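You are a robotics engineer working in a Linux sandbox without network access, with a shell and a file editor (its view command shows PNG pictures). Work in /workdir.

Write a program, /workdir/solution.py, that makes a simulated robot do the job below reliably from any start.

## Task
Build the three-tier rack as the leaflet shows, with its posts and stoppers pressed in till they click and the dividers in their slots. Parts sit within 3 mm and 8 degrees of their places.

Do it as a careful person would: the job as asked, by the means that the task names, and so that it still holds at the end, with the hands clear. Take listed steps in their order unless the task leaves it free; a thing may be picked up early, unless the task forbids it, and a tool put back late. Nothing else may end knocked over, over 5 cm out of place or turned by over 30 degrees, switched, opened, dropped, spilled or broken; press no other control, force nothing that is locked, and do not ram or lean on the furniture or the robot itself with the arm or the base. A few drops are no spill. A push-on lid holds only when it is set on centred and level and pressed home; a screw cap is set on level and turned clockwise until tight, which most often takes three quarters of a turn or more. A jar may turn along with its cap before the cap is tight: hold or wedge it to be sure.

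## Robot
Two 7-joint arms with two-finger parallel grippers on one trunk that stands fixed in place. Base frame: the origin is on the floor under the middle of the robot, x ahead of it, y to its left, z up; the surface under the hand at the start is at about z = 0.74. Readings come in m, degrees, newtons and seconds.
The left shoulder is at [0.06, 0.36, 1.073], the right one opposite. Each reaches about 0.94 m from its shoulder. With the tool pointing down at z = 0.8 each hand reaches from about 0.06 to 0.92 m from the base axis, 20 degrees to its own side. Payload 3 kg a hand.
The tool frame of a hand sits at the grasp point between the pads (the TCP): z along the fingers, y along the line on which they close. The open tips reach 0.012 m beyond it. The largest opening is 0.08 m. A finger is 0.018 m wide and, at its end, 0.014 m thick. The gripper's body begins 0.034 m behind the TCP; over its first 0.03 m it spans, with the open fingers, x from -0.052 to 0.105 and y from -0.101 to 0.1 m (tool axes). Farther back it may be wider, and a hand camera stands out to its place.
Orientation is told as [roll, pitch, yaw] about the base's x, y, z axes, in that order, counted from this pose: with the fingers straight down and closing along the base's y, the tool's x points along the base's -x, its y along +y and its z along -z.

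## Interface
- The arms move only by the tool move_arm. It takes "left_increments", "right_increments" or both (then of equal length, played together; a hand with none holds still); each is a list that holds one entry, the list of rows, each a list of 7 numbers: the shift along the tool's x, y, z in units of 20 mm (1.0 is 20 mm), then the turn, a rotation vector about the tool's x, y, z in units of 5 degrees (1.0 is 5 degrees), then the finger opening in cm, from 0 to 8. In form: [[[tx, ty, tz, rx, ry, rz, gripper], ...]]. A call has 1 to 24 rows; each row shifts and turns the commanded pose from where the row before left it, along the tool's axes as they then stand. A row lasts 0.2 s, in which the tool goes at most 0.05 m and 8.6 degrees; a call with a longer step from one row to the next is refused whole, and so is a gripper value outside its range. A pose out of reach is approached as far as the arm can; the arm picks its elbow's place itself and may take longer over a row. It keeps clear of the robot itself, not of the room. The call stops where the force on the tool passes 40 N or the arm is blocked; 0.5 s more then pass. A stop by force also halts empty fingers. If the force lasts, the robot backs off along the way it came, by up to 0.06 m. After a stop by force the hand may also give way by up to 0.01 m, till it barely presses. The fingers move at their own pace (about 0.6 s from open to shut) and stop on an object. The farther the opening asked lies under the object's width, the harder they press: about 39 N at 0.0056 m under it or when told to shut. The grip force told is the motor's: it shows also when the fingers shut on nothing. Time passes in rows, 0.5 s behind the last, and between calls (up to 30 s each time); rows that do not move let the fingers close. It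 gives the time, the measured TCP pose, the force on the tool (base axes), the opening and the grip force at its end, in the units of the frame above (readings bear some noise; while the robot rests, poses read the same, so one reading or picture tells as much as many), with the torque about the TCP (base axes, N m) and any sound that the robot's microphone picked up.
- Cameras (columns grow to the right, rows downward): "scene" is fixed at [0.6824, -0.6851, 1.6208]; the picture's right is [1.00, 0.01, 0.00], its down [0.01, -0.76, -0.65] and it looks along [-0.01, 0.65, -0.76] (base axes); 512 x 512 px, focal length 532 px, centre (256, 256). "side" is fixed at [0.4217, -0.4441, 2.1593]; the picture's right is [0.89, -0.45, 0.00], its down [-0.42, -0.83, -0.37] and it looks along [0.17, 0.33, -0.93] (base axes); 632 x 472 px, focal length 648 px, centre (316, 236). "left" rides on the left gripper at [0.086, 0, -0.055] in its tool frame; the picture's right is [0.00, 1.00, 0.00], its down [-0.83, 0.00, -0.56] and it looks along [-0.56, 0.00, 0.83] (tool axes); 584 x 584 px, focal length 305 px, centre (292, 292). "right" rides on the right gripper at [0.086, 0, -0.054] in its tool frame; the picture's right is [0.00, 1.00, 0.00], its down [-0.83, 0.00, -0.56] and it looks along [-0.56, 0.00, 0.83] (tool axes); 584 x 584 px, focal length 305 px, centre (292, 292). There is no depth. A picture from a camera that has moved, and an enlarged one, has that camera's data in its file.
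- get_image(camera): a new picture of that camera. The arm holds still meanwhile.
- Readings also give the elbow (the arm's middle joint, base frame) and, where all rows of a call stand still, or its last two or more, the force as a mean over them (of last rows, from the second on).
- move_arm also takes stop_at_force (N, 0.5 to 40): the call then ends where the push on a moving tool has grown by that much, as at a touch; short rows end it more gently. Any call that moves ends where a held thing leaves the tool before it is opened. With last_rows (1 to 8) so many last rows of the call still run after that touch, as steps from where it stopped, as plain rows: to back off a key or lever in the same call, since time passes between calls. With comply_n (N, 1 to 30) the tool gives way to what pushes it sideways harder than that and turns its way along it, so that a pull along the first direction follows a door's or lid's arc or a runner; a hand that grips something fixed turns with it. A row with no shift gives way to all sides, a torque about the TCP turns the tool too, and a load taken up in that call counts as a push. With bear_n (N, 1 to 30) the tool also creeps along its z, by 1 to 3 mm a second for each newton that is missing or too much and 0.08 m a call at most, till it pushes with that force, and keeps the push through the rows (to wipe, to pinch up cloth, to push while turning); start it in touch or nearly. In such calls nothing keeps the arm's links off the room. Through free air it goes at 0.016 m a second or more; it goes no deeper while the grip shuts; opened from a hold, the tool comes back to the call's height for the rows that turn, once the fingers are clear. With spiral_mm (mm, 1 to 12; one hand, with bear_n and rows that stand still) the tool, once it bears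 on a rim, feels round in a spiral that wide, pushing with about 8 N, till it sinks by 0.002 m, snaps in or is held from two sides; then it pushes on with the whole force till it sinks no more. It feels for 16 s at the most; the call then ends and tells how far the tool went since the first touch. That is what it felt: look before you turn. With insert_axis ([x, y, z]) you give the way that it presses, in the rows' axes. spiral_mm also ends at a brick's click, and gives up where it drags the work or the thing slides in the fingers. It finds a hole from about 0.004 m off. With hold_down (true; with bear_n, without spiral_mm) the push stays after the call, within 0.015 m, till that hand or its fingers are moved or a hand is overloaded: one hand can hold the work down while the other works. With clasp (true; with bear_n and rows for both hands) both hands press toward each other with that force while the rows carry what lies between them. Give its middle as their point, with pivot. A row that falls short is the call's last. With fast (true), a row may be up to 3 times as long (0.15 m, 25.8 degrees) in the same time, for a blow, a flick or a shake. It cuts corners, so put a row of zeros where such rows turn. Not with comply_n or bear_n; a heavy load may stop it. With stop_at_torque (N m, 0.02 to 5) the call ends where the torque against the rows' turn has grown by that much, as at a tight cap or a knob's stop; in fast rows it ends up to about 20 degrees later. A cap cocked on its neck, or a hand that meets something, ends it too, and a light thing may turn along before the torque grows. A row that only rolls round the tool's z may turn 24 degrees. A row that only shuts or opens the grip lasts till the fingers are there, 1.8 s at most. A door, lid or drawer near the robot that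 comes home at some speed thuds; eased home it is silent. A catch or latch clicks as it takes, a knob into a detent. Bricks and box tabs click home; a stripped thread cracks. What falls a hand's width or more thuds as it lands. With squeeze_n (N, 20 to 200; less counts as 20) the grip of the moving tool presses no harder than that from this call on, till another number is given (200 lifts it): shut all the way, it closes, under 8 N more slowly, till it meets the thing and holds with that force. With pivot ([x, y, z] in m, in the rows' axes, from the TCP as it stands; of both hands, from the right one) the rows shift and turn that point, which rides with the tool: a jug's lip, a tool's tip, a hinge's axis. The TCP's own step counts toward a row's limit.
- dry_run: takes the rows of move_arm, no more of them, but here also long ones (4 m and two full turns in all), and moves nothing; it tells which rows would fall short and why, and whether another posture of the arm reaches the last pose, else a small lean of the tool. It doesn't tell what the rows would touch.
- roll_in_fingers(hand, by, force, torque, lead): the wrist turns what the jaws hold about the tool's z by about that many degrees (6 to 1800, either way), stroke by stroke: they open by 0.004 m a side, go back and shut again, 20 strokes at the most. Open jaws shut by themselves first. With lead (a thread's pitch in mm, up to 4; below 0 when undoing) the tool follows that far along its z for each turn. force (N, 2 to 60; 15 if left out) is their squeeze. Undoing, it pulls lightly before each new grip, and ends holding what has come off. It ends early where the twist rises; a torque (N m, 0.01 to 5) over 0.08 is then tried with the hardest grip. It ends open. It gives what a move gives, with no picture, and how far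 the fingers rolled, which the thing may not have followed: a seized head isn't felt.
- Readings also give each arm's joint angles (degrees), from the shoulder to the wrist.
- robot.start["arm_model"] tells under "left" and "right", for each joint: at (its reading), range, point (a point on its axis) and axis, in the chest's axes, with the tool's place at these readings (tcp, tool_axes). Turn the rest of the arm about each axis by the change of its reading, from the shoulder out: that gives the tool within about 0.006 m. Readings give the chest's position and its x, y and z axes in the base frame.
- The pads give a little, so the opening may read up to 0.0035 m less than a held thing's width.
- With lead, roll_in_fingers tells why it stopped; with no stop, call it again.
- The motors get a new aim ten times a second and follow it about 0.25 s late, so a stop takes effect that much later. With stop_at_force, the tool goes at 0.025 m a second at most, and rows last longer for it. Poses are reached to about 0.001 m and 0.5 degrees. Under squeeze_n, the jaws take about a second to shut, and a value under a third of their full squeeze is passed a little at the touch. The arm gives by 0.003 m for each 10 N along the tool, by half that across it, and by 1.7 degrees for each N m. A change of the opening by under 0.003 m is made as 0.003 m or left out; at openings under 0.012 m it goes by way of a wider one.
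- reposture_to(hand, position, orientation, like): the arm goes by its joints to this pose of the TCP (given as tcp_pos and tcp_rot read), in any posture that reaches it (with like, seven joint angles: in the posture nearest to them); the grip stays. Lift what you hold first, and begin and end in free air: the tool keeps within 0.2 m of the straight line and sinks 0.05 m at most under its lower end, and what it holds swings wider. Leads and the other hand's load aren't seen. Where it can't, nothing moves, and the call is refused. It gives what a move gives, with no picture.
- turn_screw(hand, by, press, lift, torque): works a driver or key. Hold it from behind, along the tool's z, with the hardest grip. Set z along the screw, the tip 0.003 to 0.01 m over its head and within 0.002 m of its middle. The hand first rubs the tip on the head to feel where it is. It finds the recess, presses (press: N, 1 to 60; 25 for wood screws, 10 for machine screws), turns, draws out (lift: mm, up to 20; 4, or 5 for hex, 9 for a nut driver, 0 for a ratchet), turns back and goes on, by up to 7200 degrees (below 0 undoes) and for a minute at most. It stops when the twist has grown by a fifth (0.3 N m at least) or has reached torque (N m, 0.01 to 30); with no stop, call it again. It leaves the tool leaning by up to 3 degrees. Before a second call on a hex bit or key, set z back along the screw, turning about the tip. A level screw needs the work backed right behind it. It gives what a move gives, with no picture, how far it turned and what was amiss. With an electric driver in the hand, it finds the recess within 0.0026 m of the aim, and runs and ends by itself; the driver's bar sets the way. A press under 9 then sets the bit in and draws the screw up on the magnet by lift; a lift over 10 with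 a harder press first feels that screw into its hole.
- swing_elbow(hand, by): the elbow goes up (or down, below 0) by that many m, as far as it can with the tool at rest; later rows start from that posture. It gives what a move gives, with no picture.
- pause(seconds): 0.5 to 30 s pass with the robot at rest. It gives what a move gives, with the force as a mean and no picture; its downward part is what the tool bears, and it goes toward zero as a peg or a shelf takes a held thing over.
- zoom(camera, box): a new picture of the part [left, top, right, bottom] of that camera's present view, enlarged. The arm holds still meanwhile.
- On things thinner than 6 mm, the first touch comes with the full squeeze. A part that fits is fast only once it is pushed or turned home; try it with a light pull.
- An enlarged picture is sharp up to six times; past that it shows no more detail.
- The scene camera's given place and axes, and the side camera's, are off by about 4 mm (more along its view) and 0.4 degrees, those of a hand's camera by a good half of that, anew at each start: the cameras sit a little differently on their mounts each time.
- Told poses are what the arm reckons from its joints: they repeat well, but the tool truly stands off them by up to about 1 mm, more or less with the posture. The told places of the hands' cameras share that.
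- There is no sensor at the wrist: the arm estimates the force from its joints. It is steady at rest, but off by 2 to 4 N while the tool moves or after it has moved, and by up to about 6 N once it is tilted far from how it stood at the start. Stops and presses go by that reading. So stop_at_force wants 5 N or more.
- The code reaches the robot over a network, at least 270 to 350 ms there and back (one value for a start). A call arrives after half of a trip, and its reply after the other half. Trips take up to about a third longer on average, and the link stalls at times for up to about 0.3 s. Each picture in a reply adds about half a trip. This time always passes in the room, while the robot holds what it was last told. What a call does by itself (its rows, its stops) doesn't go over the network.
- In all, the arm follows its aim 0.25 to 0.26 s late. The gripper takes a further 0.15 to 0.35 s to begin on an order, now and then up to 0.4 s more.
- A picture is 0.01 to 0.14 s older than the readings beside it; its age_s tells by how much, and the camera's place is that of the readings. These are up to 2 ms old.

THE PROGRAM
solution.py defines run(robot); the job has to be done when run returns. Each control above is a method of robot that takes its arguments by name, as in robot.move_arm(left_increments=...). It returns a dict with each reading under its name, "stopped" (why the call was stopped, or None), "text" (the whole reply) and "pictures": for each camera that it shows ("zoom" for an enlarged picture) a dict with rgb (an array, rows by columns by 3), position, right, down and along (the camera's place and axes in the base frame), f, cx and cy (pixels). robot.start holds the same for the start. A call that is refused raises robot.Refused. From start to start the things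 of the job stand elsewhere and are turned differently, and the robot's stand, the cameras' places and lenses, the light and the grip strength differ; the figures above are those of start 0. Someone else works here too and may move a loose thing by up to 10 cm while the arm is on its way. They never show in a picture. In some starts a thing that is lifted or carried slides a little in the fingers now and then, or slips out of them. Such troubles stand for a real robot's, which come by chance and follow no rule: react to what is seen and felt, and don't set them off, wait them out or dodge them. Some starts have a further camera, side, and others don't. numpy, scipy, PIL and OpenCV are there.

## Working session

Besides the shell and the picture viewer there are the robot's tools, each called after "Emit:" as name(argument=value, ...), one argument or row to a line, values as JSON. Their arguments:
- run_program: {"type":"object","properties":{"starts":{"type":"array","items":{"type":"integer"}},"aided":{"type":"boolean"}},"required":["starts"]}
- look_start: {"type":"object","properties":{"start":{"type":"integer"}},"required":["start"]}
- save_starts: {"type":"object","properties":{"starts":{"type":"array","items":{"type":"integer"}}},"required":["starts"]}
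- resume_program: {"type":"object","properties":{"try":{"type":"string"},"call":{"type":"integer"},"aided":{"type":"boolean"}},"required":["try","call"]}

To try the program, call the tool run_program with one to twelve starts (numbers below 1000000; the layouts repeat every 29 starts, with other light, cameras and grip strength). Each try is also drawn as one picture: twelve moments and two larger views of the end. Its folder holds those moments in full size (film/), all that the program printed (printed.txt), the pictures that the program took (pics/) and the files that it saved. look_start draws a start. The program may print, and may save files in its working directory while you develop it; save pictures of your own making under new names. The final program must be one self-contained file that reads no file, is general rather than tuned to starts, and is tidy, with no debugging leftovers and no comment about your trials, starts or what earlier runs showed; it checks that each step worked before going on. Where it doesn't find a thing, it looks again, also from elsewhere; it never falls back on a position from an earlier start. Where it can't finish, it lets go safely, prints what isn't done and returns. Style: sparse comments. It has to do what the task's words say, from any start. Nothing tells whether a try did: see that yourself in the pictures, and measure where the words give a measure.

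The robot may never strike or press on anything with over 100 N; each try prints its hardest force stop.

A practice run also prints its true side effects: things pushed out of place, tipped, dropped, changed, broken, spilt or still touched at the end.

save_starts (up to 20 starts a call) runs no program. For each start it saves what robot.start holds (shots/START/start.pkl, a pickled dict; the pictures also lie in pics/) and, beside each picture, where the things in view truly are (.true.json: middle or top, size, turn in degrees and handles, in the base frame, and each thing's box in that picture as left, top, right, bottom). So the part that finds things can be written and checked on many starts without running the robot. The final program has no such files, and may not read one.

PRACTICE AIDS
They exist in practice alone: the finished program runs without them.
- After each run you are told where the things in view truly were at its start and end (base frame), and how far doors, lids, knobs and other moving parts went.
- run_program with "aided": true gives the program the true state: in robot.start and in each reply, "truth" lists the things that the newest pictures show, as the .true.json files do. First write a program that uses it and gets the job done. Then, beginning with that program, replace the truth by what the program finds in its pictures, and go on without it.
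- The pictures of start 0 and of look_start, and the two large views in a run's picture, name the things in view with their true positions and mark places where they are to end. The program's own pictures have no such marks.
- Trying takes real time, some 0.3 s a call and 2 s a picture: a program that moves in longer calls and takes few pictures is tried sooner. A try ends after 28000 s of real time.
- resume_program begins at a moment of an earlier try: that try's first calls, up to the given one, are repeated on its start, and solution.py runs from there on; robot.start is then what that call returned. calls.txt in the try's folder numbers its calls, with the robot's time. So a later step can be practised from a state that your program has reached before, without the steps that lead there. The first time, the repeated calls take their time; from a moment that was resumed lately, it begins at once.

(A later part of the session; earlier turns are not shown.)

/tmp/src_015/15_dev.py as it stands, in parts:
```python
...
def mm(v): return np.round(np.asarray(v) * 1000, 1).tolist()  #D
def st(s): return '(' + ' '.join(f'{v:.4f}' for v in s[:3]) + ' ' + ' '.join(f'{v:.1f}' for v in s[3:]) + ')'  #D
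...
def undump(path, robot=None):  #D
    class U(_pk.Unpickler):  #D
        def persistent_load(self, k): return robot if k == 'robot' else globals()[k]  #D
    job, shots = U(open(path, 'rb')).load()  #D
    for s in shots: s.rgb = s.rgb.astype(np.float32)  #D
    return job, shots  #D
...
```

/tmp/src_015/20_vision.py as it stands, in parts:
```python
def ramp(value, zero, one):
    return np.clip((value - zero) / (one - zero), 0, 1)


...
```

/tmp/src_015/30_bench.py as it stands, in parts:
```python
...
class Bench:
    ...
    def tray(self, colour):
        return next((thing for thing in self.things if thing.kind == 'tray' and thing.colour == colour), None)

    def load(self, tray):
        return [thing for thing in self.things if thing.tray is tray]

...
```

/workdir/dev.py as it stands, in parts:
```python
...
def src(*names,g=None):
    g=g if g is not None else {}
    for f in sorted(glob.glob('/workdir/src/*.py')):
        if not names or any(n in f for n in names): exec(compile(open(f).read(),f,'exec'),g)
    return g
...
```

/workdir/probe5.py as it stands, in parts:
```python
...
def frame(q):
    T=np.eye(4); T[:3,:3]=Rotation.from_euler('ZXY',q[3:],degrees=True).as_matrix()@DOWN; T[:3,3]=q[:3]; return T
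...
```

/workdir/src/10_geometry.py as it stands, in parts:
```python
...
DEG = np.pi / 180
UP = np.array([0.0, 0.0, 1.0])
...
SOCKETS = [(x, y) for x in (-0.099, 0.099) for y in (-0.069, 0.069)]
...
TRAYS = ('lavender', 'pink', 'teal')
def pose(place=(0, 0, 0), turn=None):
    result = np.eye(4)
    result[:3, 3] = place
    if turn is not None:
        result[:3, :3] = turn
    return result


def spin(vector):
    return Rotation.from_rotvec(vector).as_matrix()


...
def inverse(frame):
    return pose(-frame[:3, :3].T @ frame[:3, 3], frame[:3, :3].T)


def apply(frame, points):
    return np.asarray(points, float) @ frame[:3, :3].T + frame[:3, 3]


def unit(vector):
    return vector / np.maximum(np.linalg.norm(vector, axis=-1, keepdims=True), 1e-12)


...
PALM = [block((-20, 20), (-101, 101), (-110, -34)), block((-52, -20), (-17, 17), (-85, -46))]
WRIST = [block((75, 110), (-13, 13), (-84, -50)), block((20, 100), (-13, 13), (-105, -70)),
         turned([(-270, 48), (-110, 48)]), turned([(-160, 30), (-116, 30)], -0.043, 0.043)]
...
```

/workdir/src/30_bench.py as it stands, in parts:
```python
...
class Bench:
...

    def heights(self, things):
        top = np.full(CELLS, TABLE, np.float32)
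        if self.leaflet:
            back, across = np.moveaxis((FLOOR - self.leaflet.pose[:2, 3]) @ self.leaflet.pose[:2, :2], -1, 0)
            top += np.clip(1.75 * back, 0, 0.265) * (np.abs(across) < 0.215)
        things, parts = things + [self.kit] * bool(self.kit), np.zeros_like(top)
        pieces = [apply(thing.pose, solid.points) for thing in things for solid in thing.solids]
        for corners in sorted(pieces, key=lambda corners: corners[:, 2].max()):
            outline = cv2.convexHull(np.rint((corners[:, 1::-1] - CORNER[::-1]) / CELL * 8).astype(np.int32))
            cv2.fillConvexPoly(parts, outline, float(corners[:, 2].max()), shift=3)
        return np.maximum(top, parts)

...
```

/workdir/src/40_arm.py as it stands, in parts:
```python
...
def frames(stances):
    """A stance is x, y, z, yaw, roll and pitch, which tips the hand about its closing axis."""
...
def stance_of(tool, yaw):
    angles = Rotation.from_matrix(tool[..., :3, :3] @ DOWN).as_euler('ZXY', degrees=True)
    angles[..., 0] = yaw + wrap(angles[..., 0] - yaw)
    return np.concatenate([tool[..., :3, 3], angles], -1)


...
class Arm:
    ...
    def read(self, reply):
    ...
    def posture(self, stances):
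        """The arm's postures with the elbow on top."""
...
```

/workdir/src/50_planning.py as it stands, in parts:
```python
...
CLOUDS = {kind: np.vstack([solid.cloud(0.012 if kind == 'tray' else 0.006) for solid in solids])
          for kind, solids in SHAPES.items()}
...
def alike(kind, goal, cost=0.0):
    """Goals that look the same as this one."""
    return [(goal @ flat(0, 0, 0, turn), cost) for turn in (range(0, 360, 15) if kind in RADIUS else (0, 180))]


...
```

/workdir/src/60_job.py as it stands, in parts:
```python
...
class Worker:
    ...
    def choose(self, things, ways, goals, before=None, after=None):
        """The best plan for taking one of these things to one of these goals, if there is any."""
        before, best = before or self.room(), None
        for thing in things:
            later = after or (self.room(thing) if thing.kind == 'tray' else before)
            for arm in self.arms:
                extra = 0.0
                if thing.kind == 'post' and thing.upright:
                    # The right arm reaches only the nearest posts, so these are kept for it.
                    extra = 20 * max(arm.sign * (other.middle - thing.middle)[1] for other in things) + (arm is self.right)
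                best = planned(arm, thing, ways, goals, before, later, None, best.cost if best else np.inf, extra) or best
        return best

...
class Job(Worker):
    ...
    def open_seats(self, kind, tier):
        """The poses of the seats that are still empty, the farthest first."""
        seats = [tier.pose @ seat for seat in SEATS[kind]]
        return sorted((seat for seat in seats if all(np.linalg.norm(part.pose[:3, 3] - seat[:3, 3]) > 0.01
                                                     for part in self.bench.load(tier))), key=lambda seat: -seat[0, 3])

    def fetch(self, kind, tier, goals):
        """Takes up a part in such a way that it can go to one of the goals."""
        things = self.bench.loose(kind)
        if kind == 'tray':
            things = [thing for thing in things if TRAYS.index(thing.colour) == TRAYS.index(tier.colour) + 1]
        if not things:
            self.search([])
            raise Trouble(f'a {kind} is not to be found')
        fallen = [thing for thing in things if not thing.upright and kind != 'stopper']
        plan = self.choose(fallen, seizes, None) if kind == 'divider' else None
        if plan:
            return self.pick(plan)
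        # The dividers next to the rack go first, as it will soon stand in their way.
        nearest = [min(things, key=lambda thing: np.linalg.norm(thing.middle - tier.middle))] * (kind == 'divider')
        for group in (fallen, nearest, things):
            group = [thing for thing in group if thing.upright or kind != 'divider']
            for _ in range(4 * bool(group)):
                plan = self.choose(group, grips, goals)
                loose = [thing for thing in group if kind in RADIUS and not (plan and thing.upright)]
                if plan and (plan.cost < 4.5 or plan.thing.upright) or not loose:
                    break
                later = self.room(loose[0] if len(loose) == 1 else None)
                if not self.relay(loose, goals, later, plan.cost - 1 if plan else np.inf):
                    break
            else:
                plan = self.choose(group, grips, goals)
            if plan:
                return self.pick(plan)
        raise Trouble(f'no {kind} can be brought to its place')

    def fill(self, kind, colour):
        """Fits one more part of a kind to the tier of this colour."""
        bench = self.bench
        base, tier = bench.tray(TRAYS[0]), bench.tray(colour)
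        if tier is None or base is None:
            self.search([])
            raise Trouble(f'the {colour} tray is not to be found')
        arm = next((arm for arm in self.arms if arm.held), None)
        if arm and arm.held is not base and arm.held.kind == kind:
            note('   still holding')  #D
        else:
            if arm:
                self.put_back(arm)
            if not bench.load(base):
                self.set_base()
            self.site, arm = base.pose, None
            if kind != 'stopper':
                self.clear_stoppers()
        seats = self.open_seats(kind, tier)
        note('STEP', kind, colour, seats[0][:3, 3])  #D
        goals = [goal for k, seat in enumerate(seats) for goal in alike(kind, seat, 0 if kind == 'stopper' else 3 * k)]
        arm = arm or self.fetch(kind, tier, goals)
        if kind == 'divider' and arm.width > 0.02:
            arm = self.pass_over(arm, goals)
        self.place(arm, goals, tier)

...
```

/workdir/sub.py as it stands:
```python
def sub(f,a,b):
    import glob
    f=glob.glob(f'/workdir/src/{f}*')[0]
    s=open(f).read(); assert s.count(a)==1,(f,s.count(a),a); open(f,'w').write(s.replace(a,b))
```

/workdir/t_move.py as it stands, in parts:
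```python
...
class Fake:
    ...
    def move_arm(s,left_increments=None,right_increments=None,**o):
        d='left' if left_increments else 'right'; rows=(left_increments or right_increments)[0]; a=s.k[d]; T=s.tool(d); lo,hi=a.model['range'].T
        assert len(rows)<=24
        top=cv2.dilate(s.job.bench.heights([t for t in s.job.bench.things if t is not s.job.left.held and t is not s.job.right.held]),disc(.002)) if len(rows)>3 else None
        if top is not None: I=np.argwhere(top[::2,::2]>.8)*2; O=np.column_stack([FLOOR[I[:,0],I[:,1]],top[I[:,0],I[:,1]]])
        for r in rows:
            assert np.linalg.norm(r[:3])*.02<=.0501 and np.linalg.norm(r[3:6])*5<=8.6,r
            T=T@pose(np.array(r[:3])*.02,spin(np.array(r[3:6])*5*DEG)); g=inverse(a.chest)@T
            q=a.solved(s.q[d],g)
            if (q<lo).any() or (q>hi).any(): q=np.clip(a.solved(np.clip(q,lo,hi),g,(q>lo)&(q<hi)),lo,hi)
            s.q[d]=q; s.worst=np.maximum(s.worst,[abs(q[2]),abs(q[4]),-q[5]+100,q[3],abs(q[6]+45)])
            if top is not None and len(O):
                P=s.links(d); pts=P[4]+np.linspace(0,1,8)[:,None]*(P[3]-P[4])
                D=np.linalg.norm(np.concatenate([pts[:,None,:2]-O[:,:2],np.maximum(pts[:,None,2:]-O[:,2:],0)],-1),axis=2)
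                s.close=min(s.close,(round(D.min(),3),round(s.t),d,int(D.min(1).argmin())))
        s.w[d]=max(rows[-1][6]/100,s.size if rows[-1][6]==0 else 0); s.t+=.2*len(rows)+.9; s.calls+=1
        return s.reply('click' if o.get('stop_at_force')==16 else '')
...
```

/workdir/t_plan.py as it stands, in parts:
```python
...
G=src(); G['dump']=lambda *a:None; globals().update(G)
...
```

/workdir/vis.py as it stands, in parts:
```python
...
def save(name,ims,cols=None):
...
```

```bash
cd /workdir && python3 - <<'E'
s=open('t_move.py').read()
s=s.replace("            if top is not None and len(O):","""            if abs(q[2])>58 or abs(q[4])>115 or q[5]<4 or abs(q[6]+45)>162: G['note']('ODD',d,st(stance_of(T,0.)),np.rint(q))
            if top is not None and len(O):""")
open('t_move.py','w').write(s)
E
(python3 t_move.py 0 > /tmp/m1.txt 2>&1 & python3 t_move.py 17 > /tmp/m2.txt 2>&1; wait); for n in 0 17; do echo == $n; awk '/^ODD/{c++; if(c%3==1) print; o=1; next} {if(o) print "   ->",$0; o=0; c=0}' /tmp/move$n.txt | cut -c1-170 | head -50; done
```

```text
== 0
ODD right (0.5080 0.0616 0.9243 15.0 0.0 -36.0) [ 91.  25. -50. 132. -27.   1.  62.]
   ->       t288 r (0.5080 0.0616 0.9243 15.0 -0.0 -36.0) err [-0.0, 0.0, 0.0] [-0.0, -0.0, -0.0] F [0, 0, 0] w 0.08 q [91, 25, -50, 132, -27, 1, 62]   
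ODD right (0.5049 -0.0565 0.8648 15.0 0.0 -36.0) [   3.   19.   26.  133. -113.   16.  119.]
   ->       t344 r (0.6683 0.2133 0.8845 75.0 -0.0 -30.0) err [-0.0, -0.0, 0.0] [-0.0, -0.0, -0.0] F [0, 0, 0] w 0.08 q [8, 72, 55, 67, -47, 39, -19]   
ODD right (0.5281 0.0137 0.9709 30.0 0.0 -36.0) [ 42.  10. -10. 134. -51.   0.  54.]
   ->       t713 r (0.5276 0.0132 0.8893 30.0 0.0 -36.0) err [-0.4, -0.5, 0.1] [-0.0, 0.0, 0.0] F [0, 0, 0] w 0.08 q [75, 30, -48, 129, -65, -18, 79]   
ODD right (0.5281 0.0137 0.8483 30.0 0.0 -36.0) [ 42.  29.   4. 133.  32. -21. -18.]
ODD right (0.5311 0.0099 0.8075 31.4 0.0 -22.9) [ 53.  32.  -8. 127.  36.  -2. -21.]
   ->       t721 r (0.6495 -0.1385 0.9585 87.4 -0.0 -0.0) err [0.0, -0.0, -0.0] [0.0, -0.0, -0.0] F [0, 0, 0] w 0.08 q [44, 23, -25, 107, 12, 52, -75]   
ODD left (0.5294 0.0128 1.0133 -30.0 0.0 -36.0) [ 32.   2.   1. 139. -31.   3.  33.]
ODD left (0.5294 0.0128 0.8929 -30.0 0.0 -36.0) [ 76.  29. -50. 132. -62. -21.  73.]
   ->       t788 l (0.5294 0.0130 0.8929 -30.0 -0.0 -36.0) err [-0.1, 0.2, -0.0] [-0.0, -0.0, -0.0] F [0, 0, 0] w 0.08 q [76, 29, -50, 132, -62, -21, 73]   
ODD left (0.5294 0.0128 0.8528 -30.0 0.0 -36.0) [ 38.  27.   5. 138.  25. -22. -14.]
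ODD left (0.5325 0.0174 0.8127 -31.3 0.0 -22.3) [ 46.  30.  -5. 131.  28.  -3. -17.]
   ->       t796 l (0.6348 0.1713 0.9096 -75.4 0.0 -12.0) err [0.0, 0.0, -0.0] [0.0, 0.0, -0.0] F [0, 0, 0] w 0.08 q [21, 20, -4, 119, 20, 36, -74]   
== 17
ODD right (0.5838 0.0206 0.8957 15.0 0.0 -36.0) [ 48.  26. -18. 119. -68.   4.  87.]
   ->       t259 r (0.5950 0.1456 0.8660 45.0 -0.0 -0.0) err [0.0, 0.0, 0.0] [-0.0, -0.0, -0.0] F [0, 0, 0] w 0.08 q [21, 52, 31, 77, -28, 58, 12]   
ODD left (0.5293 -0.0217 0.9796 -45.0 -0.0 -36.0) [ 36.  10.   8. 135.  36.  -1. -37.]
   ->       t689 l (0.5353 -0.1920 0.9894 -147.8 0.0 0.0) err [0.0, -0.0, -0.0] [0.0, 0.0, 0.0] F [0, 0, 0] w 0.08 q [48, 37, 2, 77, -1, 66, -98]   
ODD right (0.4458 0.0260 0.8843 15.0 0.0 -36.0) [ 41.  14.   1. 134. -95.  16. 117.]
ODD right (0.5056 -0.0225 0.9658 30.9 0.0 -13.5) [-34.  17.  71. 132. -32.  33.  29.]
   ->       t736 r (0.5237 -0.0372 1.0017 35.7 0.0 -13.1) err [-0.0, -0.0, -0.0] [0.0, 0.0, -0.0] F [0, 0, 0] w 0.08 q [-45, 16, 81, 130, -26, 37, 17]   
```

```bash
cd /workdir && python3 - <<'E'
from sub import sub
sub('40','''        for _ in range(5):
            wrist = flange''','''        roll, bend = 0, 180
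        for _ in range(5):
            wrist = flange''')
sub('40','''        bend = np.arccos(np.clip((forearm * pointing).sum(1), -1, 1)) / DEG
        roll = np.arccos(np.clip((np.cross(offset, pointing) * np.cross(up, line)).sum(1), -1, 1)) / DEG
''','''            roll = np.maximum(roll, between(np.cross(offset, pointing), np.cross(up, line)))
            bend = np.minimum(bend, between(forearm, pointing))
''')
sub('10','''def wrap(''','''def between(first, second):
    return np.arccos(np.clip((first * second).sum(-1), -1, 1)) / DEG


def wrap(''')
sub('10',"    return np.arccos(np.clip(frame[2, 2], -1, 1)) / DEG","    return between(frame[:3, 2], UP)")
sub('40',"(roll < 110)","(roll < 115)")
sub('40',"np.maximum(roll - 70, 0) / 40","np.maximum(roll - 75, 0) / 40")
sub('50',"ramp(roll, 95, 125)","ramp(roll, 100, 130)")
E
(python3 t_move.py 0 2 4 > /tmp/m1.txt 2>&1 & python3 t_move.py 17 21 1 > /tmp/m2.txt 2>&1; wait); cat /tmp/m1.txt /tmp/m2.txt | grep -v "Warn\|reply ="; for n in 0 17 2 4 21 1; do echo == $n; awk '/^ODD/{c++; if(c%3==1) print; o=1; next} {if(o) print "   ->",$0; o=0; c=0}' /tmp/move$n.txt | cut -c1-170 | head -20; done
```

```text
0 107s sim 941 calls 352 rep 62 q3,q5,q6,q4,q7 [ 49.  92. -26. 144. 161.] close (np.float64(0.137), 304, 'left', 0)
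2 101s sim 948 calls 365 rep 63 q3,q5,q6,q4,q7 [ 49. 114.  -5. 146. 164.] close (np.float64(0.107), 854, 'left', 0)
4 95s sim 1028 calls 399 rep 72 q3,q5,q6,q4,q7 [ 48.  80. -16. 146. 127.] close (np.float64(0.129), 951, 'right', 0)
17 95s sim 850 calls 328 rep 50 q3,q5,q6,q4,q7 [ 49.  92.   0. 147. 164.] close (np.float64(0.102), 110, 'left', 1)
21 108s sim 1005 calls 373 rep 75 q3,q5,q6,q4,q7 [ 47.  91.  10. 138. 137.] close (np.float64(0.111), 459, 'left', 0)
1 83s sim 935 calls 361 rep 61 q3,q5,q6,q4,q7 [ 48.  94.   6. 139. 153.] close (np.float64(0.112), 914, 'left', 0)
== 0
ODD right (0.5574 -0.1080 0.9067 30.0 0.0 -26.0) [ 25.  12.   3. 142.  12.  -0. -14.]
   ->       t346 r (0.6683 0.2133 0.8648 75.0 0.0 -30.0) err [0.0, 0.0, 0.0] [0.0, 0.0, -0.0] F [0, 0, 0] w 0.08 q [32, 59, 15, 69, 11, 30, -46]   
ODD right (0.5281 0.0137 0.9709 30.0 0.0 -36.0) [ 42.  10. -10. 134. -51.   0.  54.]
   ->       t708 r (0.5276 0.0132 0.8893 30.0 0.0 -36.0) err [-0.4, -0.5, 0.1] [-0.0, 0.0, 0.0] F [0, 0, 0] w 0.08 q [75, 30, -48, 129, -65, -18, 79]   
ODD right (0.5281 0.0137 0.8483 30.0 0.0 -36.0) [ 42.  29.   4. 133.  32. -21. -18.]
ODD right (0.5311 0.0099 0.8075 31.4 0.0 -23.0) [ 53.  32.  -8. 127.  36.  -2. -21.]
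   ->       t716 r (0.6495 -0.1385 0.9585 87.4 0.0 -0.0) err [0.0, -0.0, -0.0] [0.0, 0.0, -0.0] F [0, 0, 0] w 0.08 q [44, 23, -25, 107, 12, 52, -75]   
ODD left (0.5294 0.0128 1.0133 -30.0 0.0 -36.0) [ 36.   2.  -3. 139. -30.   3.  32.]
ODD left (0.5294 0.0128 0.8929 -30.0 0.0 -36.0) [ 74.  28. -49. 133. -60. -20.  70.]
   ->       t784 l (0.5294 0.0128 0.8929 -30.0 -0.0 -36.0) err [-0.0, 0.0, -0.0] [0.0, -0.0, -0.0] F [0, 0, 0] w 0.08 q [74, 28, -49, 133, -60, -20, 70]   
ODD left (0.5294 0.0128 0.8528 -30.0 0.0 -36.0) [ 38.  27.   5. 138.  25. -22. -15.]
ODD left (0.5325 0.0174 0.8127 -31.3 0.0 -22.4) [ 47.  30.  -5. 131.  28.  -3. -18.]
   ->       t791 l (0.6348 0.1713 0.9096 -75.4 0.0 -12.0) err [0.0, 0.0, -0.0] [0.0, 0.0, -0.0] F [0, 0, 0] w 0.08 q [21, 20, -4, 119, 20, 36, -74]   
== 17
ODD right (0.5838 0.0206 0.8957 15.0 0.0 -36.0) [ 48.  26. -18. 119. -68.   4.  87.]
   ->       t248 r (0.5950 0.1456 0.8660 45.0 -0.0 -0.0) err [0.0, 0.0, 0.0] [-0.0, -0.0, -0.0] F [0, 0, 0] w 0.08 q [21, 52, 31, 77, -28, 58, 12]   
ODD left (0.5898 0.0968 1.0508 104.4 -0.0 12.0) [ 52.   6. -29. 117.  16.  51. 119.]
   ->       t764 l (0.5898 0.0968 1.0508 104.4 0.0 12.0) err [0.0, 0.0, -0.0] [-0.0, 0.0, 0.0] F [0, 0, 0] w 0.08 q [54, 6, -30, 117, 16, 51, 119]   
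ODD left (0.5886 0.1016 0.9726 104.4 -0.0 12.0) [ 30.  11.  -5. 123.  16.  40. 117.]
   ->       t782 l (0.5847 0.1939 0.9743 -10.3 -0.0 -0.0) err [-0.0, 0.0, 0.0] [0.0, -0.0, -0.0] F [0, 0, 0] w 0.022 q [21, 7, -4, 125, 1, 48, 7]   
== 2
ODD left (0.5873 0.2900 0.8787 -170.0 0.0 25.0) [  17.   14.  -16.  141.  -53.    2. -115.]
   ->       t57 l (0.6633 -0.1050 0.8093 -78.3 0.0 -18.2) err [0.0, 0.0, -0.0] [-0.0, 0.0, -0.0] F [0, 0, 0] w 0.08 q [26, 53, 13, 83, 5, 32, -50]   
ODD right (0.5952 -0.0549 0.8704 58.6 0.0 -29.9) [  1.  27.  31. 127.  34.   4. -66.]
   ->       t371 r (0.5842 -0.0537 0.8704 60.0 -0.0 -36.0) err [-0.0, -0.0, -0.0] [0.0, -0.0, 0.0] F [0, 0, 0] w 0.08 q [-14, 33, 48, 130, 41, -5, -80]   
ODD left (0.4921 -0.0298 0.8435 -15.0 0.0 -36.0) [  23.   25.   16.  125. -103.   20.  119.]
   ->       t745 l (0.5754 -0.1789 0.8021 -20.0 0.0 -22.0) err [0.0, -0.0, -0.0] [0.0, 0.0, -0.0] F [0, 0, 0] w 0.08 q [13, 60, 42, 87, -75, 41, 71]   
== 4
ODD left (0.5433 -0.0806 0.9474 -30.0 0.0 -36.0) [ 49.  20. -12. 123. -46.   2.  55.]
ODD left (0.5433 -0.0806 0.8225 -30.0 0.0 -36.0) [ 70.  43. -37. 117. -53. -16.  75.]
   ->       t792 l (0.5505 0.0464 0.9465 46.3 -0.0 2.0) err [0.0, -0.0, -0.0] [0.0, -0.0, -0.0] F [0, 0, 0] w 0.08 q [19, 15, 14, 119, -2, 47, 80]   
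== 21
== 1
```

```bash
cd /workdir && python3 - <<'E'
from sub import sub
sub('50',"low, free = min(start[2], goal[2]), ramp","low, free = path[:, 2].copy(), ramp")
E
(python3 t_move.py 0 2 4 > /tmp/m1.txt 2>&1 & python3 t_move.py 17 28 22 > /tmp/m2.txt 2>&1; wait); cat /tmp/m1.txt /tmp/m2.txt | grep -v "Warn\|reply ="; for n in 0 17 2 4 28 22; do echo == $n; awk '/^ODD/{c++; if(c%3==1) print; o=1; next} {if(o) print "   ->",$0; o=0; c=0}' /tmp/move$n.txt | cut -c1-170 | head -20; done
```

```text
0 109s sim 888 calls 345 rep 56 q3,q5,q6,q4,q7 [ 45.  73.  12. 143. 134.] close (np.float64(0.137), 288, 'left', 0)
2 103s sim 906 calls 360 rep 58 q3,q5,q6,q4,q7 [ 46.  92.   5. 143. 141.] close (np.float64(0.107), 818, 'left', 0)
4 116s sim 975 calls 394 rep 61 q3,q5,q6,q4,q7 [ 48.  80.  13. 144. 125.] close (np.float64(0.135), 902, 'right', 0)
17 69s sim 811 calls 327 rep 41 q3,q5,q6,q4,q7 [ 46.  92.  10. 143. 164.] close (np.float64(0.102), 99, 'left', 1)
28 104s sim 894 calls 347 rep 60 q3,q5,q6,q4,q7 [ 48.  90.   7. 145. 149.] close (np.float64(0.107), 287, 'left', 0)
22 90s sim 816 calls 313 rep 51 q3,q5,q6,q4,q7 [ 47.  70.  13. 145. 119.] close (np.float64(0.124), 367, 'left', 0)
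== 0
== 17
ODD left (0.5898 0.0968 1.0508 104.4 -0.0 12.0) [ 53.   6. -30. 117.  16.  51. 119.]
   ->       t732 l (0.5898 0.0968 1.0508 104.4 0.0 12.0) err [0.0, 0.0, -0.0] [-0.0, 0.0, 0.0] F [0, 0, 0] w 0.08 q [54, 6, -30, 117, 16, 51, 119]   
ODD left (0.5886 0.1016 0.9726 104.4 -0.0 12.0) [ 30.  11.  -5. 123.  16.  40. 117.]
   ->       t751 l (0.5847 0.1939 0.9743 -10.3 -0.0 -0.0) err [-0.0, 0.0, 0.0] [0.0, -0.0, -0.0] F [0, 0, 0] w 0.022 q [21, 7, -4, 125, 1, 48, 7]   
== 2
== 4
== 28
== 22
```

```bash
cd /workdir && grep -v '^      t' runs/015_start59/log.txt | grep "^pick\|^STEP\|relay\|TROUBLE\|site\|aim" | cut -c1-150 | sed -n '1,200p' | awk '/STEP post pink/{f=1} f' | head -24; ls runs/015_start59/job*; grep -v '^      t' runs/015_start59/log.txt | grep "^pick white post" | cut -c1-120
```

```text
STEP post pink [0.881  0.0679 0.8798]
pick white post at [0.7443 0.2155 0.7968] left cost 1.99 (0.7443 0.2155 0.8203 -45.0 0.0 -38.0)
   aim (0.8808 0.0680 0.9489 -30.8 -0.0 -38.0) 0.8
STEP post pink [ 0.8775 -0.1301  0.8799]
pick white post at [0.6887 0.1647 0.797 ] left cost 3.18 (0.6886 0.1647 0.8205 -45.0 0.0 0.0)
   aim (0.7431 0.0704 0.9494 -46.1 -0.0 0.0) 3.2
STEP post pink [ 0.8772 -0.1304  0.8799]
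pick white post at [0.7434 0.1635 0.7968] left cost 4.16 (0.7434 0.1635 0.8203 -60.0 0.0 -30.0)
   aim (0.7395 -0.1277 0.9486 -46.2 -0.0 -30.0) 3.4
STEP post pink [ 0.8782 -0.1299  0.8799]
relay post 84 [1.7, 1.8, 1.9, 2.2, 2.6, 2.6, 2.7, 2.7] None
TROUBLE no post can be brought to its place
STEP post pink [ 0.8782 -0.1299  0.8799]
relay post 84 [1.7, 1.8, 1.9, 2.2, 2.6, 2.6, 2.7, 2.7] None
TROUBLE no post can be brought to its place
STEP post pink [ 0.8782 -0.1299  0.8799]
relay post 84 [1.7, 1.8, 1.9, 2.2, 2.6, 2.6, 2.7, 2.7] None
TROUBLE no post can be brought to its place
STEP post pink [ 0.8782 -0.1299  0.8799]
relay post 84 [1.7, 1.8, 1.9, 2.2, 2.6, 2.6, 2.7, 2.7] None
TROUBLE no post can be brought to its place
STEP post pink [ 0.8782 -0.1299  0.8799]
relay post 84 [1.7, 1.8, 1.9, 2.2, 2.6, 2.6, 2.7, 2.7] None
TROUBLE no post can be brought to its place
runs/015_start59/job0040.pkl
runs/015_start59/job0181.pkl
runs/015_start59/job0215.pkl
runs/015_start59/job0269.pkl
runs/015_start59/job0319.pkl
runs/015_start59/job0358.pkl
runs/015_start59/job0408.pkl
runs/015_start59/job0442.pkl
runs/015_start59/job0487.pkl
runs/015_start59/job0523.pkl
runs/015_start59/job0569.pkl
pick white post at [0.6903 0.2686 0.7969] left cost 2.87 (0.6903 0.2686 0.8204 -45.0 0.0 -38.0)
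pick white post at [0.6873 0.1125 0.7966] right cost 2.21 (0.6873 0.1124 0.8201 60.0 0.0 -30.0)
pick white post at [0.7452 0.2676 0.7968] left cost 0.46 (0.7452 0.2676 0.8203 -45.0 0.0 0.0)
pick white post at [0.6893 0.2165 0.7968] left cost 1.48 (0.6893 0.2165 0.8203 -45.0 0.0 -30.0)
pick white post at [0.7443 0.2155 0.7968] left cost 1.99 (0.7443 0.2155 0.8203 -45.0 0.0 -38.0)
pick white post at [0.6887 0.1647 0.797 ] left cost 3.18 (0.6886 0.1647 0.8205 -45.0 0.0 0.0)
pick white post at [0.7434 0.1635 0.7968] left cost 4.16 (0.7434 0.1635 0.8203 -60.0 0.0 -30.0)
```

```bash
cd /workdir && python3 - <<'E'
from sub import sub
sub('60','''                    # The right arm reaches only the nearest posts, so these are kept for it.
                    extra = 20 * max(arm.sign * (other.middle - thing.middle)[1] for other in things) + (arm is self.right)
''','''                    # Posts beside the rack go first. The right arm reaches only the nearest ones, which are kept for it.
                    extra = (4 * ramp(self.bench.from_rack(thing), 0.05, 0.08) + (arm is self.right)
                             + 20 * max(arm.sign * (other.middle - thing.middle)[1] for other in things))
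''')
sub('30','''    def heights(self, things):''','''    def from_rack(self, thing):
        x, y, _ = np.abs(apply(inverse(self.tray(TRAYS[0]).pose), thing.middle))
        return np.linalg.norm(np.maximum(np.subtract((x, y), SOCKETS[-1]), 0))

    def heights(self, things):''')
sub('60','''        return sorted((seat for seat in seats if all(np.linalg.norm(part.pose[:3, 3] - seat[:3, 3]) > 0.01
                                                     for part in self.bench.load(tier))), key=lambda seat: -seat[0, 3])''',
'''        filled = [part.pose[:3, 3] for part in self.bench.load(tier)]
        seats = [seat for seat in seats if all(np.linalg.norm(place - seat[:3, 3]) > 0.01 for place in filled)]
        return sorted(seats, key=lambda seat: -np.linalg.norm(seat[:3, 3] - self.left.shoulder))''')
sub('60',"""        goals = [goal for k, seat in enumerate(seats) for goal in alike(kind, seat, 0 if kind == 'stopper' else 3 * k)]""",
"""        order = {'post': 10, 'divider': 2}.get(kind, 0)
        goals = [goal for k, seat in enumerate(seats) for goal in alike(kind, seat, order * k)]""")
sub('60',"min(things, key=lambda thing: np.linalg.norm(thing.middle - tier.middle))","min(things, key=self.bench.from_rack)")
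E
grep -n "0.753[0-9] 0.2[12]" runs/015_start60/log.txt | cut -c1-200; grep -n "^pick white stopper" runs/015_start60/log.txt; ls runs/015_start60/job*| tail -5; ls runs/015_start60/film
```

```text
659:pick white stopper at [0.7477 0.2197 0.7602] left cost 4.46 (0.7536 0.2202 0.7677 -85.7 0.0 -12.0)
660:      t992 l (0.7531 0.2199 0.8149 -85.7 -0.4 -12.7) err [-0.5, -0.3, 2.2] [0.0, -0.4, -0.7] F [1.2, -0.4, 0.2] w 0.0799 q [20, 47, -13, 89, 31, 46, -96]  stopped in row 11 (left hand): the arm wa
664:pick white stopper at [0.7477 0.2197 0.7602] left cost 4.46 (0.7536 0.2202 0.7677 -85.7 0.0 -12.0)
22:pick white stopper at [ 0.6719 -0.0025  0.76  ] right cost 2.71 (0.6768 -0.0033 0.7702 170.2 0.0 30.0)
52:pick white stopper at [0.6453 0.1392 0.7605] right cost 1.33 (0.6513 0.1399 0.7656 97.0 0.0 -22.0)
97:pick white stopper at [ 0.6678 -0.1252  0.7607] right cost 0.56 (0.6678 -0.1252 0.7633 107.1 0.0 0.0)
556:pick white stopper at [ 0.5798 -0.122   0.7517] right cost 1.81 (0.5784 -0.1215 0.7571 160.4 0.0 45.0)
590:pick white stopper at [ 0.6816 -0.3179  0.7742] right cost 2.24 (0.6813 -0.3164 0.7803 101.4 0.0 38.0)
621:pick white stopper at [ 0.6251 -0.219   0.7741] left cost 2.86 (0.6189 -0.2207 0.7802 -164.9 0.0 30.0)
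659:pick white stopper at [0.7477 0.2197 0.7602] left cost 4.46 (0.7536 0.2202 0.7677 -85.7 0.0 -12.0)
664:pick white stopper at [0.7477 0.2197 0.7602] left cost 4.46 (0.7536 0.2202 0.7677 -85.7 0.0 -12.0)
696:pick white stopper at [ 0.58   -0.1671  0.7511] right cost 3.51 (0.5755 -0.1668 0.7554 175.6 0.0 12.0)
runs/015_start60/job0769.pkl
runs/015_start60/job0815.pkl
runs/015_start60/job0868.pkl
runs/015_start60/job0921.pkl
runs/015_start60/job0981.pkl
00_0s.png
01_37s.png
02_78s.png
03_128s.png
04_193s.png
05_270s.png
06_348s.png
07_485s.png
08_665s.png
09_866s.png
10_964s.png
11_1121s.png
```

```bash
cd /workdir && sed -n 655,668p runs/015_start60/log.txt | cut -c1-330; cat runs/015_start60/printed.txt; python3 - <<'E'
from dev import *
import pickle
G=src(); globals().update(G)
job,_=undump('runs/015_start60/job0981.pkl')
a=job.left; a.chest=pose((0,0,1.073))
q=np.array([20,47,-13,89,31,46,-96.])
frame,P=a.chest,[]
for angle,point,axis in zip(q-a.model['at'],a.model['point'],a.model['axis']):
    P.append(apply(frame,point)); turn=spin(unit(axis)*angle*DEG); frame=frame@pose(point-turn@point,turn)
print(np.array(P))
s=np.array([0.7531,0.2199,0.8149,-85.7,-.4,-12.7]); T=frames(s)[0]
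print(a.posture(s))
b=job.bench; teal=b.tray('teal'); print(teal.pose, b.leaflet.pose)
for t in b.things:
    if t.tray or t.colour=='lavender':
        L=apply(inverse(T),apply(t.pose,CLOUDS[t.kind]))
        d=min((L@so.planes[:,:3].T+so.planes[:,3]).max(1).min() for so in PALM+WRIST)
        k=np.argmin(np.min([(L@so.planes[:,:3].T+so.planes[:,3]).max(1) for so in PALM+WRIST],0))
        if d<.04: print(t,t.middle,mm(d),mm(L[k]))
print('wrist in tool',mm(apply(inverse(T),P[4])),mm(apply(inverse(T),P[3])))
E
```

```text
      t979 l (0.8225 0.1257 1.0136 -75.4 -0.5 -59.9) err [-0.3, 0.4, -1.2] [0.0, -0.5, -0.0] F [2.2, 0.5, -0.6] w 0.0355 q [6, 42, 4, 78, 68, 56, -106]   
      t981 l (0.8225 0.1251 1.0593 -75.4 -0.5 -59.8) err [-0.2, -0.3, -0.1] [0.0, -0.3, 0.1] F [2.0, -0.3, -0.7] w 0.0355 q [6, 38, 4, 77, 66, 58, -102]   
STEP stopper teal [ 0.8249 -0.0795  0.9848]
relay stopper 168 [1.6, 1.6, 1.8, 1.8, 2.0, 2.0, 2.1, 2.2] 4.5
pick white stopper at [0.7477 0.2197 0.7602] left cost 4.46 (0.7536 0.2202 0.7677 -85.7 0.0 -12.0)
      t992 l (0.7531 0.2199 0.8149 -85.7 -0.4 -12.7) err [-0.5, -0.3, 2.2] [0.0, -0.4, -0.7] F [1.2, -0.4, 0.2] w 0.0799 q [20, 47, -13, 89, 31, 46, -96]  stopped in row 11 (left hand): the arm was blocked; the commanded pose is now the measured one the left forearm leant on something, up to 11 N stops so far: 1
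TROUBLE the left arm was stopped: stopped in row 11 (left hand): the arm was blocked; the commanded pose is now the measured one
STEP stopper teal [ 0.8249 -0.0795  0.9848]
relay stopper 168 [1.6, 1.6, 1.8, 1.8, 2.0, 2.0, 2.1, 2.2] 4.5
pick white stopper at [0.7477 0.2197 0.7602] left cost 4.46 (0.7536 0.2202 0.7677 -85.7 0.0 -12.0)
      t998 l (0.7551 0.2220 0.8152 -85.4 0.3 -12.2) err [1.5, 1.8, 2.5] [0.3, 0.3, -0.2] F [1.1, -0.1, -0.5] w 0.0799 q [20, 47, -13, 89, 31, 45, -96]   the left forearm leant on something, up to 7 N stops so far: 1
   confirm white stopper 0.89 moved [0.3, -0.2, 0.1] lean 90 turn 0.1
   picture v058_at_stopper
      t1003 r (0.4818 -0.5808 1.1192 0.0 0.0 -0.2) err [1.8, -0.8, -0.8] [0.0, 0.0, -0.2] F [-0.9, -1.1, 2.1] w 0.0795 q [9, -18, -34, 127, -10, 68, -19]   the left forearm leant on something, up to 8 N stops so far: 1
Trying again, as the left arm was stopped: stopped in row 11 (left hand): the arm was blocked; the commanded pose is now the measured one.
The rack is built.
[[0.06   0.36   1.073 ]
 [0.06   0.36   1.073 ]
 [0.2772 0.281  1.2885]
 [0.335  0.2797 1.2297]
 [0.6646 0.2513 1.0179]
 [0.6646 0.2513 1.0179]
 [0.752  0.244  0.9107]]
Posture(stretch=array([0.6124]), roll=array([18.499]), bend=array([42.9461]), twist=array([-89.4901]), wrist=array([[0.6633, 0.2596, 1.0173]]), elbow=array([[0.3402, 0.3134, 1.2341]]))
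[[-0.0026 -1.      0.0005  0.7556]
 [ 1.     -0.0026  0.0003  0.0193]
 [-0.0003  0.0005  1.      0.9588]
 [ 0.      0.      0.      1.    ]] [[ 0.9946  0.1036 -0.0002  0.9877]
 [-0.1036  0.9946 -0.0018 -0.2371]
 [ 0.      0.0018  1.      0.742 ]
 [ 0.      0.      0.      1.    ]]
wrist in tool [-7.5, -87.3, -205.8] [-1.8, -415.3, -421.8]
```

```bash
cd /workdir && python3 -c "
from PIL import Image
import glob
fs=['runs/015_start60/film/%s'%f for f in ('07_485s.png','09_866s.png','10_964s.png')]
ims=[Image.open(f).convert('RGB') for f in fs]; print([i.size for i in ims])
w=sum(i.width for i in ims); o=Image.new('RGB',(w,ims[0].height)); x=0
for i in ims: o.paste(i,(x,0)); x+=i.width
o.save('/tmp/a.png')"; grep -n "t48[3-6] \|t86[3-7] \|t96[0-5] " runs/015_start60/log.txt | cut -c1-170
```

```text
[(640, 400), (640, 400), (640, 400)]
316:      t485 l (0.7542 0.1107 0.8843 -0.2 -0.4 -0.2) err [0.5, 0.2, 4.8] [0.1, 0.1, 0.1] F [1.4, -0.8, 0.0] w 0.003 q [19, 46, 0, 78, 0, 56, 20] {'stop_at_force': 7} st
318:      t486 l (0.7542 0.1107 0.8843 -0.2 -0.4 -0.2) err [0.0, 0.0, 0.0] [0.0, 0.0, 0.0] F [1.2, -1.1, 1.2] w 0.0218 q [19, 46, 0, 78, 0, 56, 20]   
585:      t865 r (0.6828 -0.0878 1.0089 60.1 -0.2 -45.3) err [-0.3, -0.3, 16.9] [-0.4, -0.3, -0.4] F [0.1, 1.8, 2.1] w 0.0207 q [19, 17, 3, 114, 69, 27, -96] {'stop_at_fo
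587:      t866 r (0.6826 -0.0874 1.0080 60.1 -0.2 -44.6) err [-0.2, 0.4, -0.9] [0.0, -0.0, 0.7] F [-1.3, 3.0, 2.1] w 0.0355 q [19, 17, 3, 114, 67, 27, -94]   
640:      t960 l (0.8224 0.1242 1.0489 -75.0 0.1 -55.0) err [0.0, -0.4, 0.4] [-0.1, 0.1, 0.1] F [2.2, 0.9, -0.9] w 0.0207 q [9, 39, 0, 76, 63, 57, -99] elbow  
642:      t964 r (0.6323 0.0673 1.1336 15.1 -0.2 -35.7) err [0.2, 0.8, -0.0] [0.1, -0.2, 0.3] F [-0.8, 2.1, 1.2] w 0.0795 q [2, 17, 40, 103, -42, 37, 50]   
```

View /tmp/a.png

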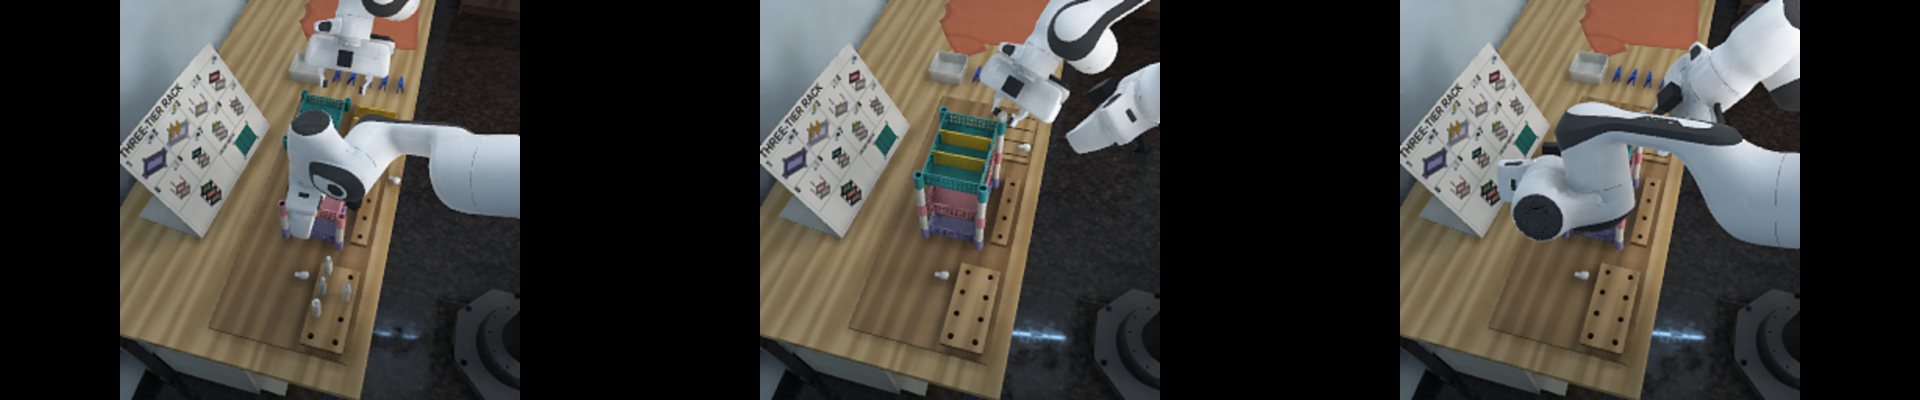

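```bash
cd /workdir && python3 - <<'E'
from sub import sub
sub('40',"'stretch roll bend twist wrist elbow'","'stretch roll bend twist wrist hinge elbow'")
sub('40',"""            roll = np.maximum(roll, between(np.cross(offset, pointing), np.cross(up, line)))
""","""            hinge = np.cross(offset, pointing)
            roll = np.maximum(roll, between(hinge, np.cross(up, line)))
""")
sub('40',"wrap(twist - wound)), wrist, elbow)","wrap(twist - wound)), wrist, hinge, elbow)")
sub('40',"stretch, roll, bend, twist, _, _ = self","stretch, roll, bend, twist, *_ = self")
sub('40','''        *_, wrist, elbow = self.posture(stances)
        return wrist[:, None] + np.linspace(0, 1, 6)[:, None] * (elbow - wrist)[:, None]''',
'''        """Points along the forearm and on the plate at its inner side."""
        wrist, hinge, elbow = (value[:, None] for value in self.posture(stances)[4:])
        return wrist + FOREARM[:, :1] * (elbow - wrist) - self.sign * FOREARM[:, 1:] * hinge''')
sub('40',"Posture = namedtuple","FOREARM = np.array([(along / 5, 0) for along in range(6)] + [(0, 0.08), (0.25, 0.065)])\nPosture = namedtuple")
E
(python3 t_plan.py 0 1 2 3 4 5 6 7 8 9 10 11 12 13 14 > /tmp/m1.txt 2>&1 & python3 t_plan.py 15 16 17 18 19 20 21 22 23 24 25 26 27 28 > /tmp/m2.txt 2>&1; wait); cat /tmp/m1.txt /tmp/m2.txt | grep -v "Warn\|reply =" | sed 's/ \. / /g; s/ \. / /g; s/ \. / /g' | cut -c1-220
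```

```text
Still running in the background as job /tmp/bash_jobs.1000/7b26aa7b4ac4 (pid 6407).
```

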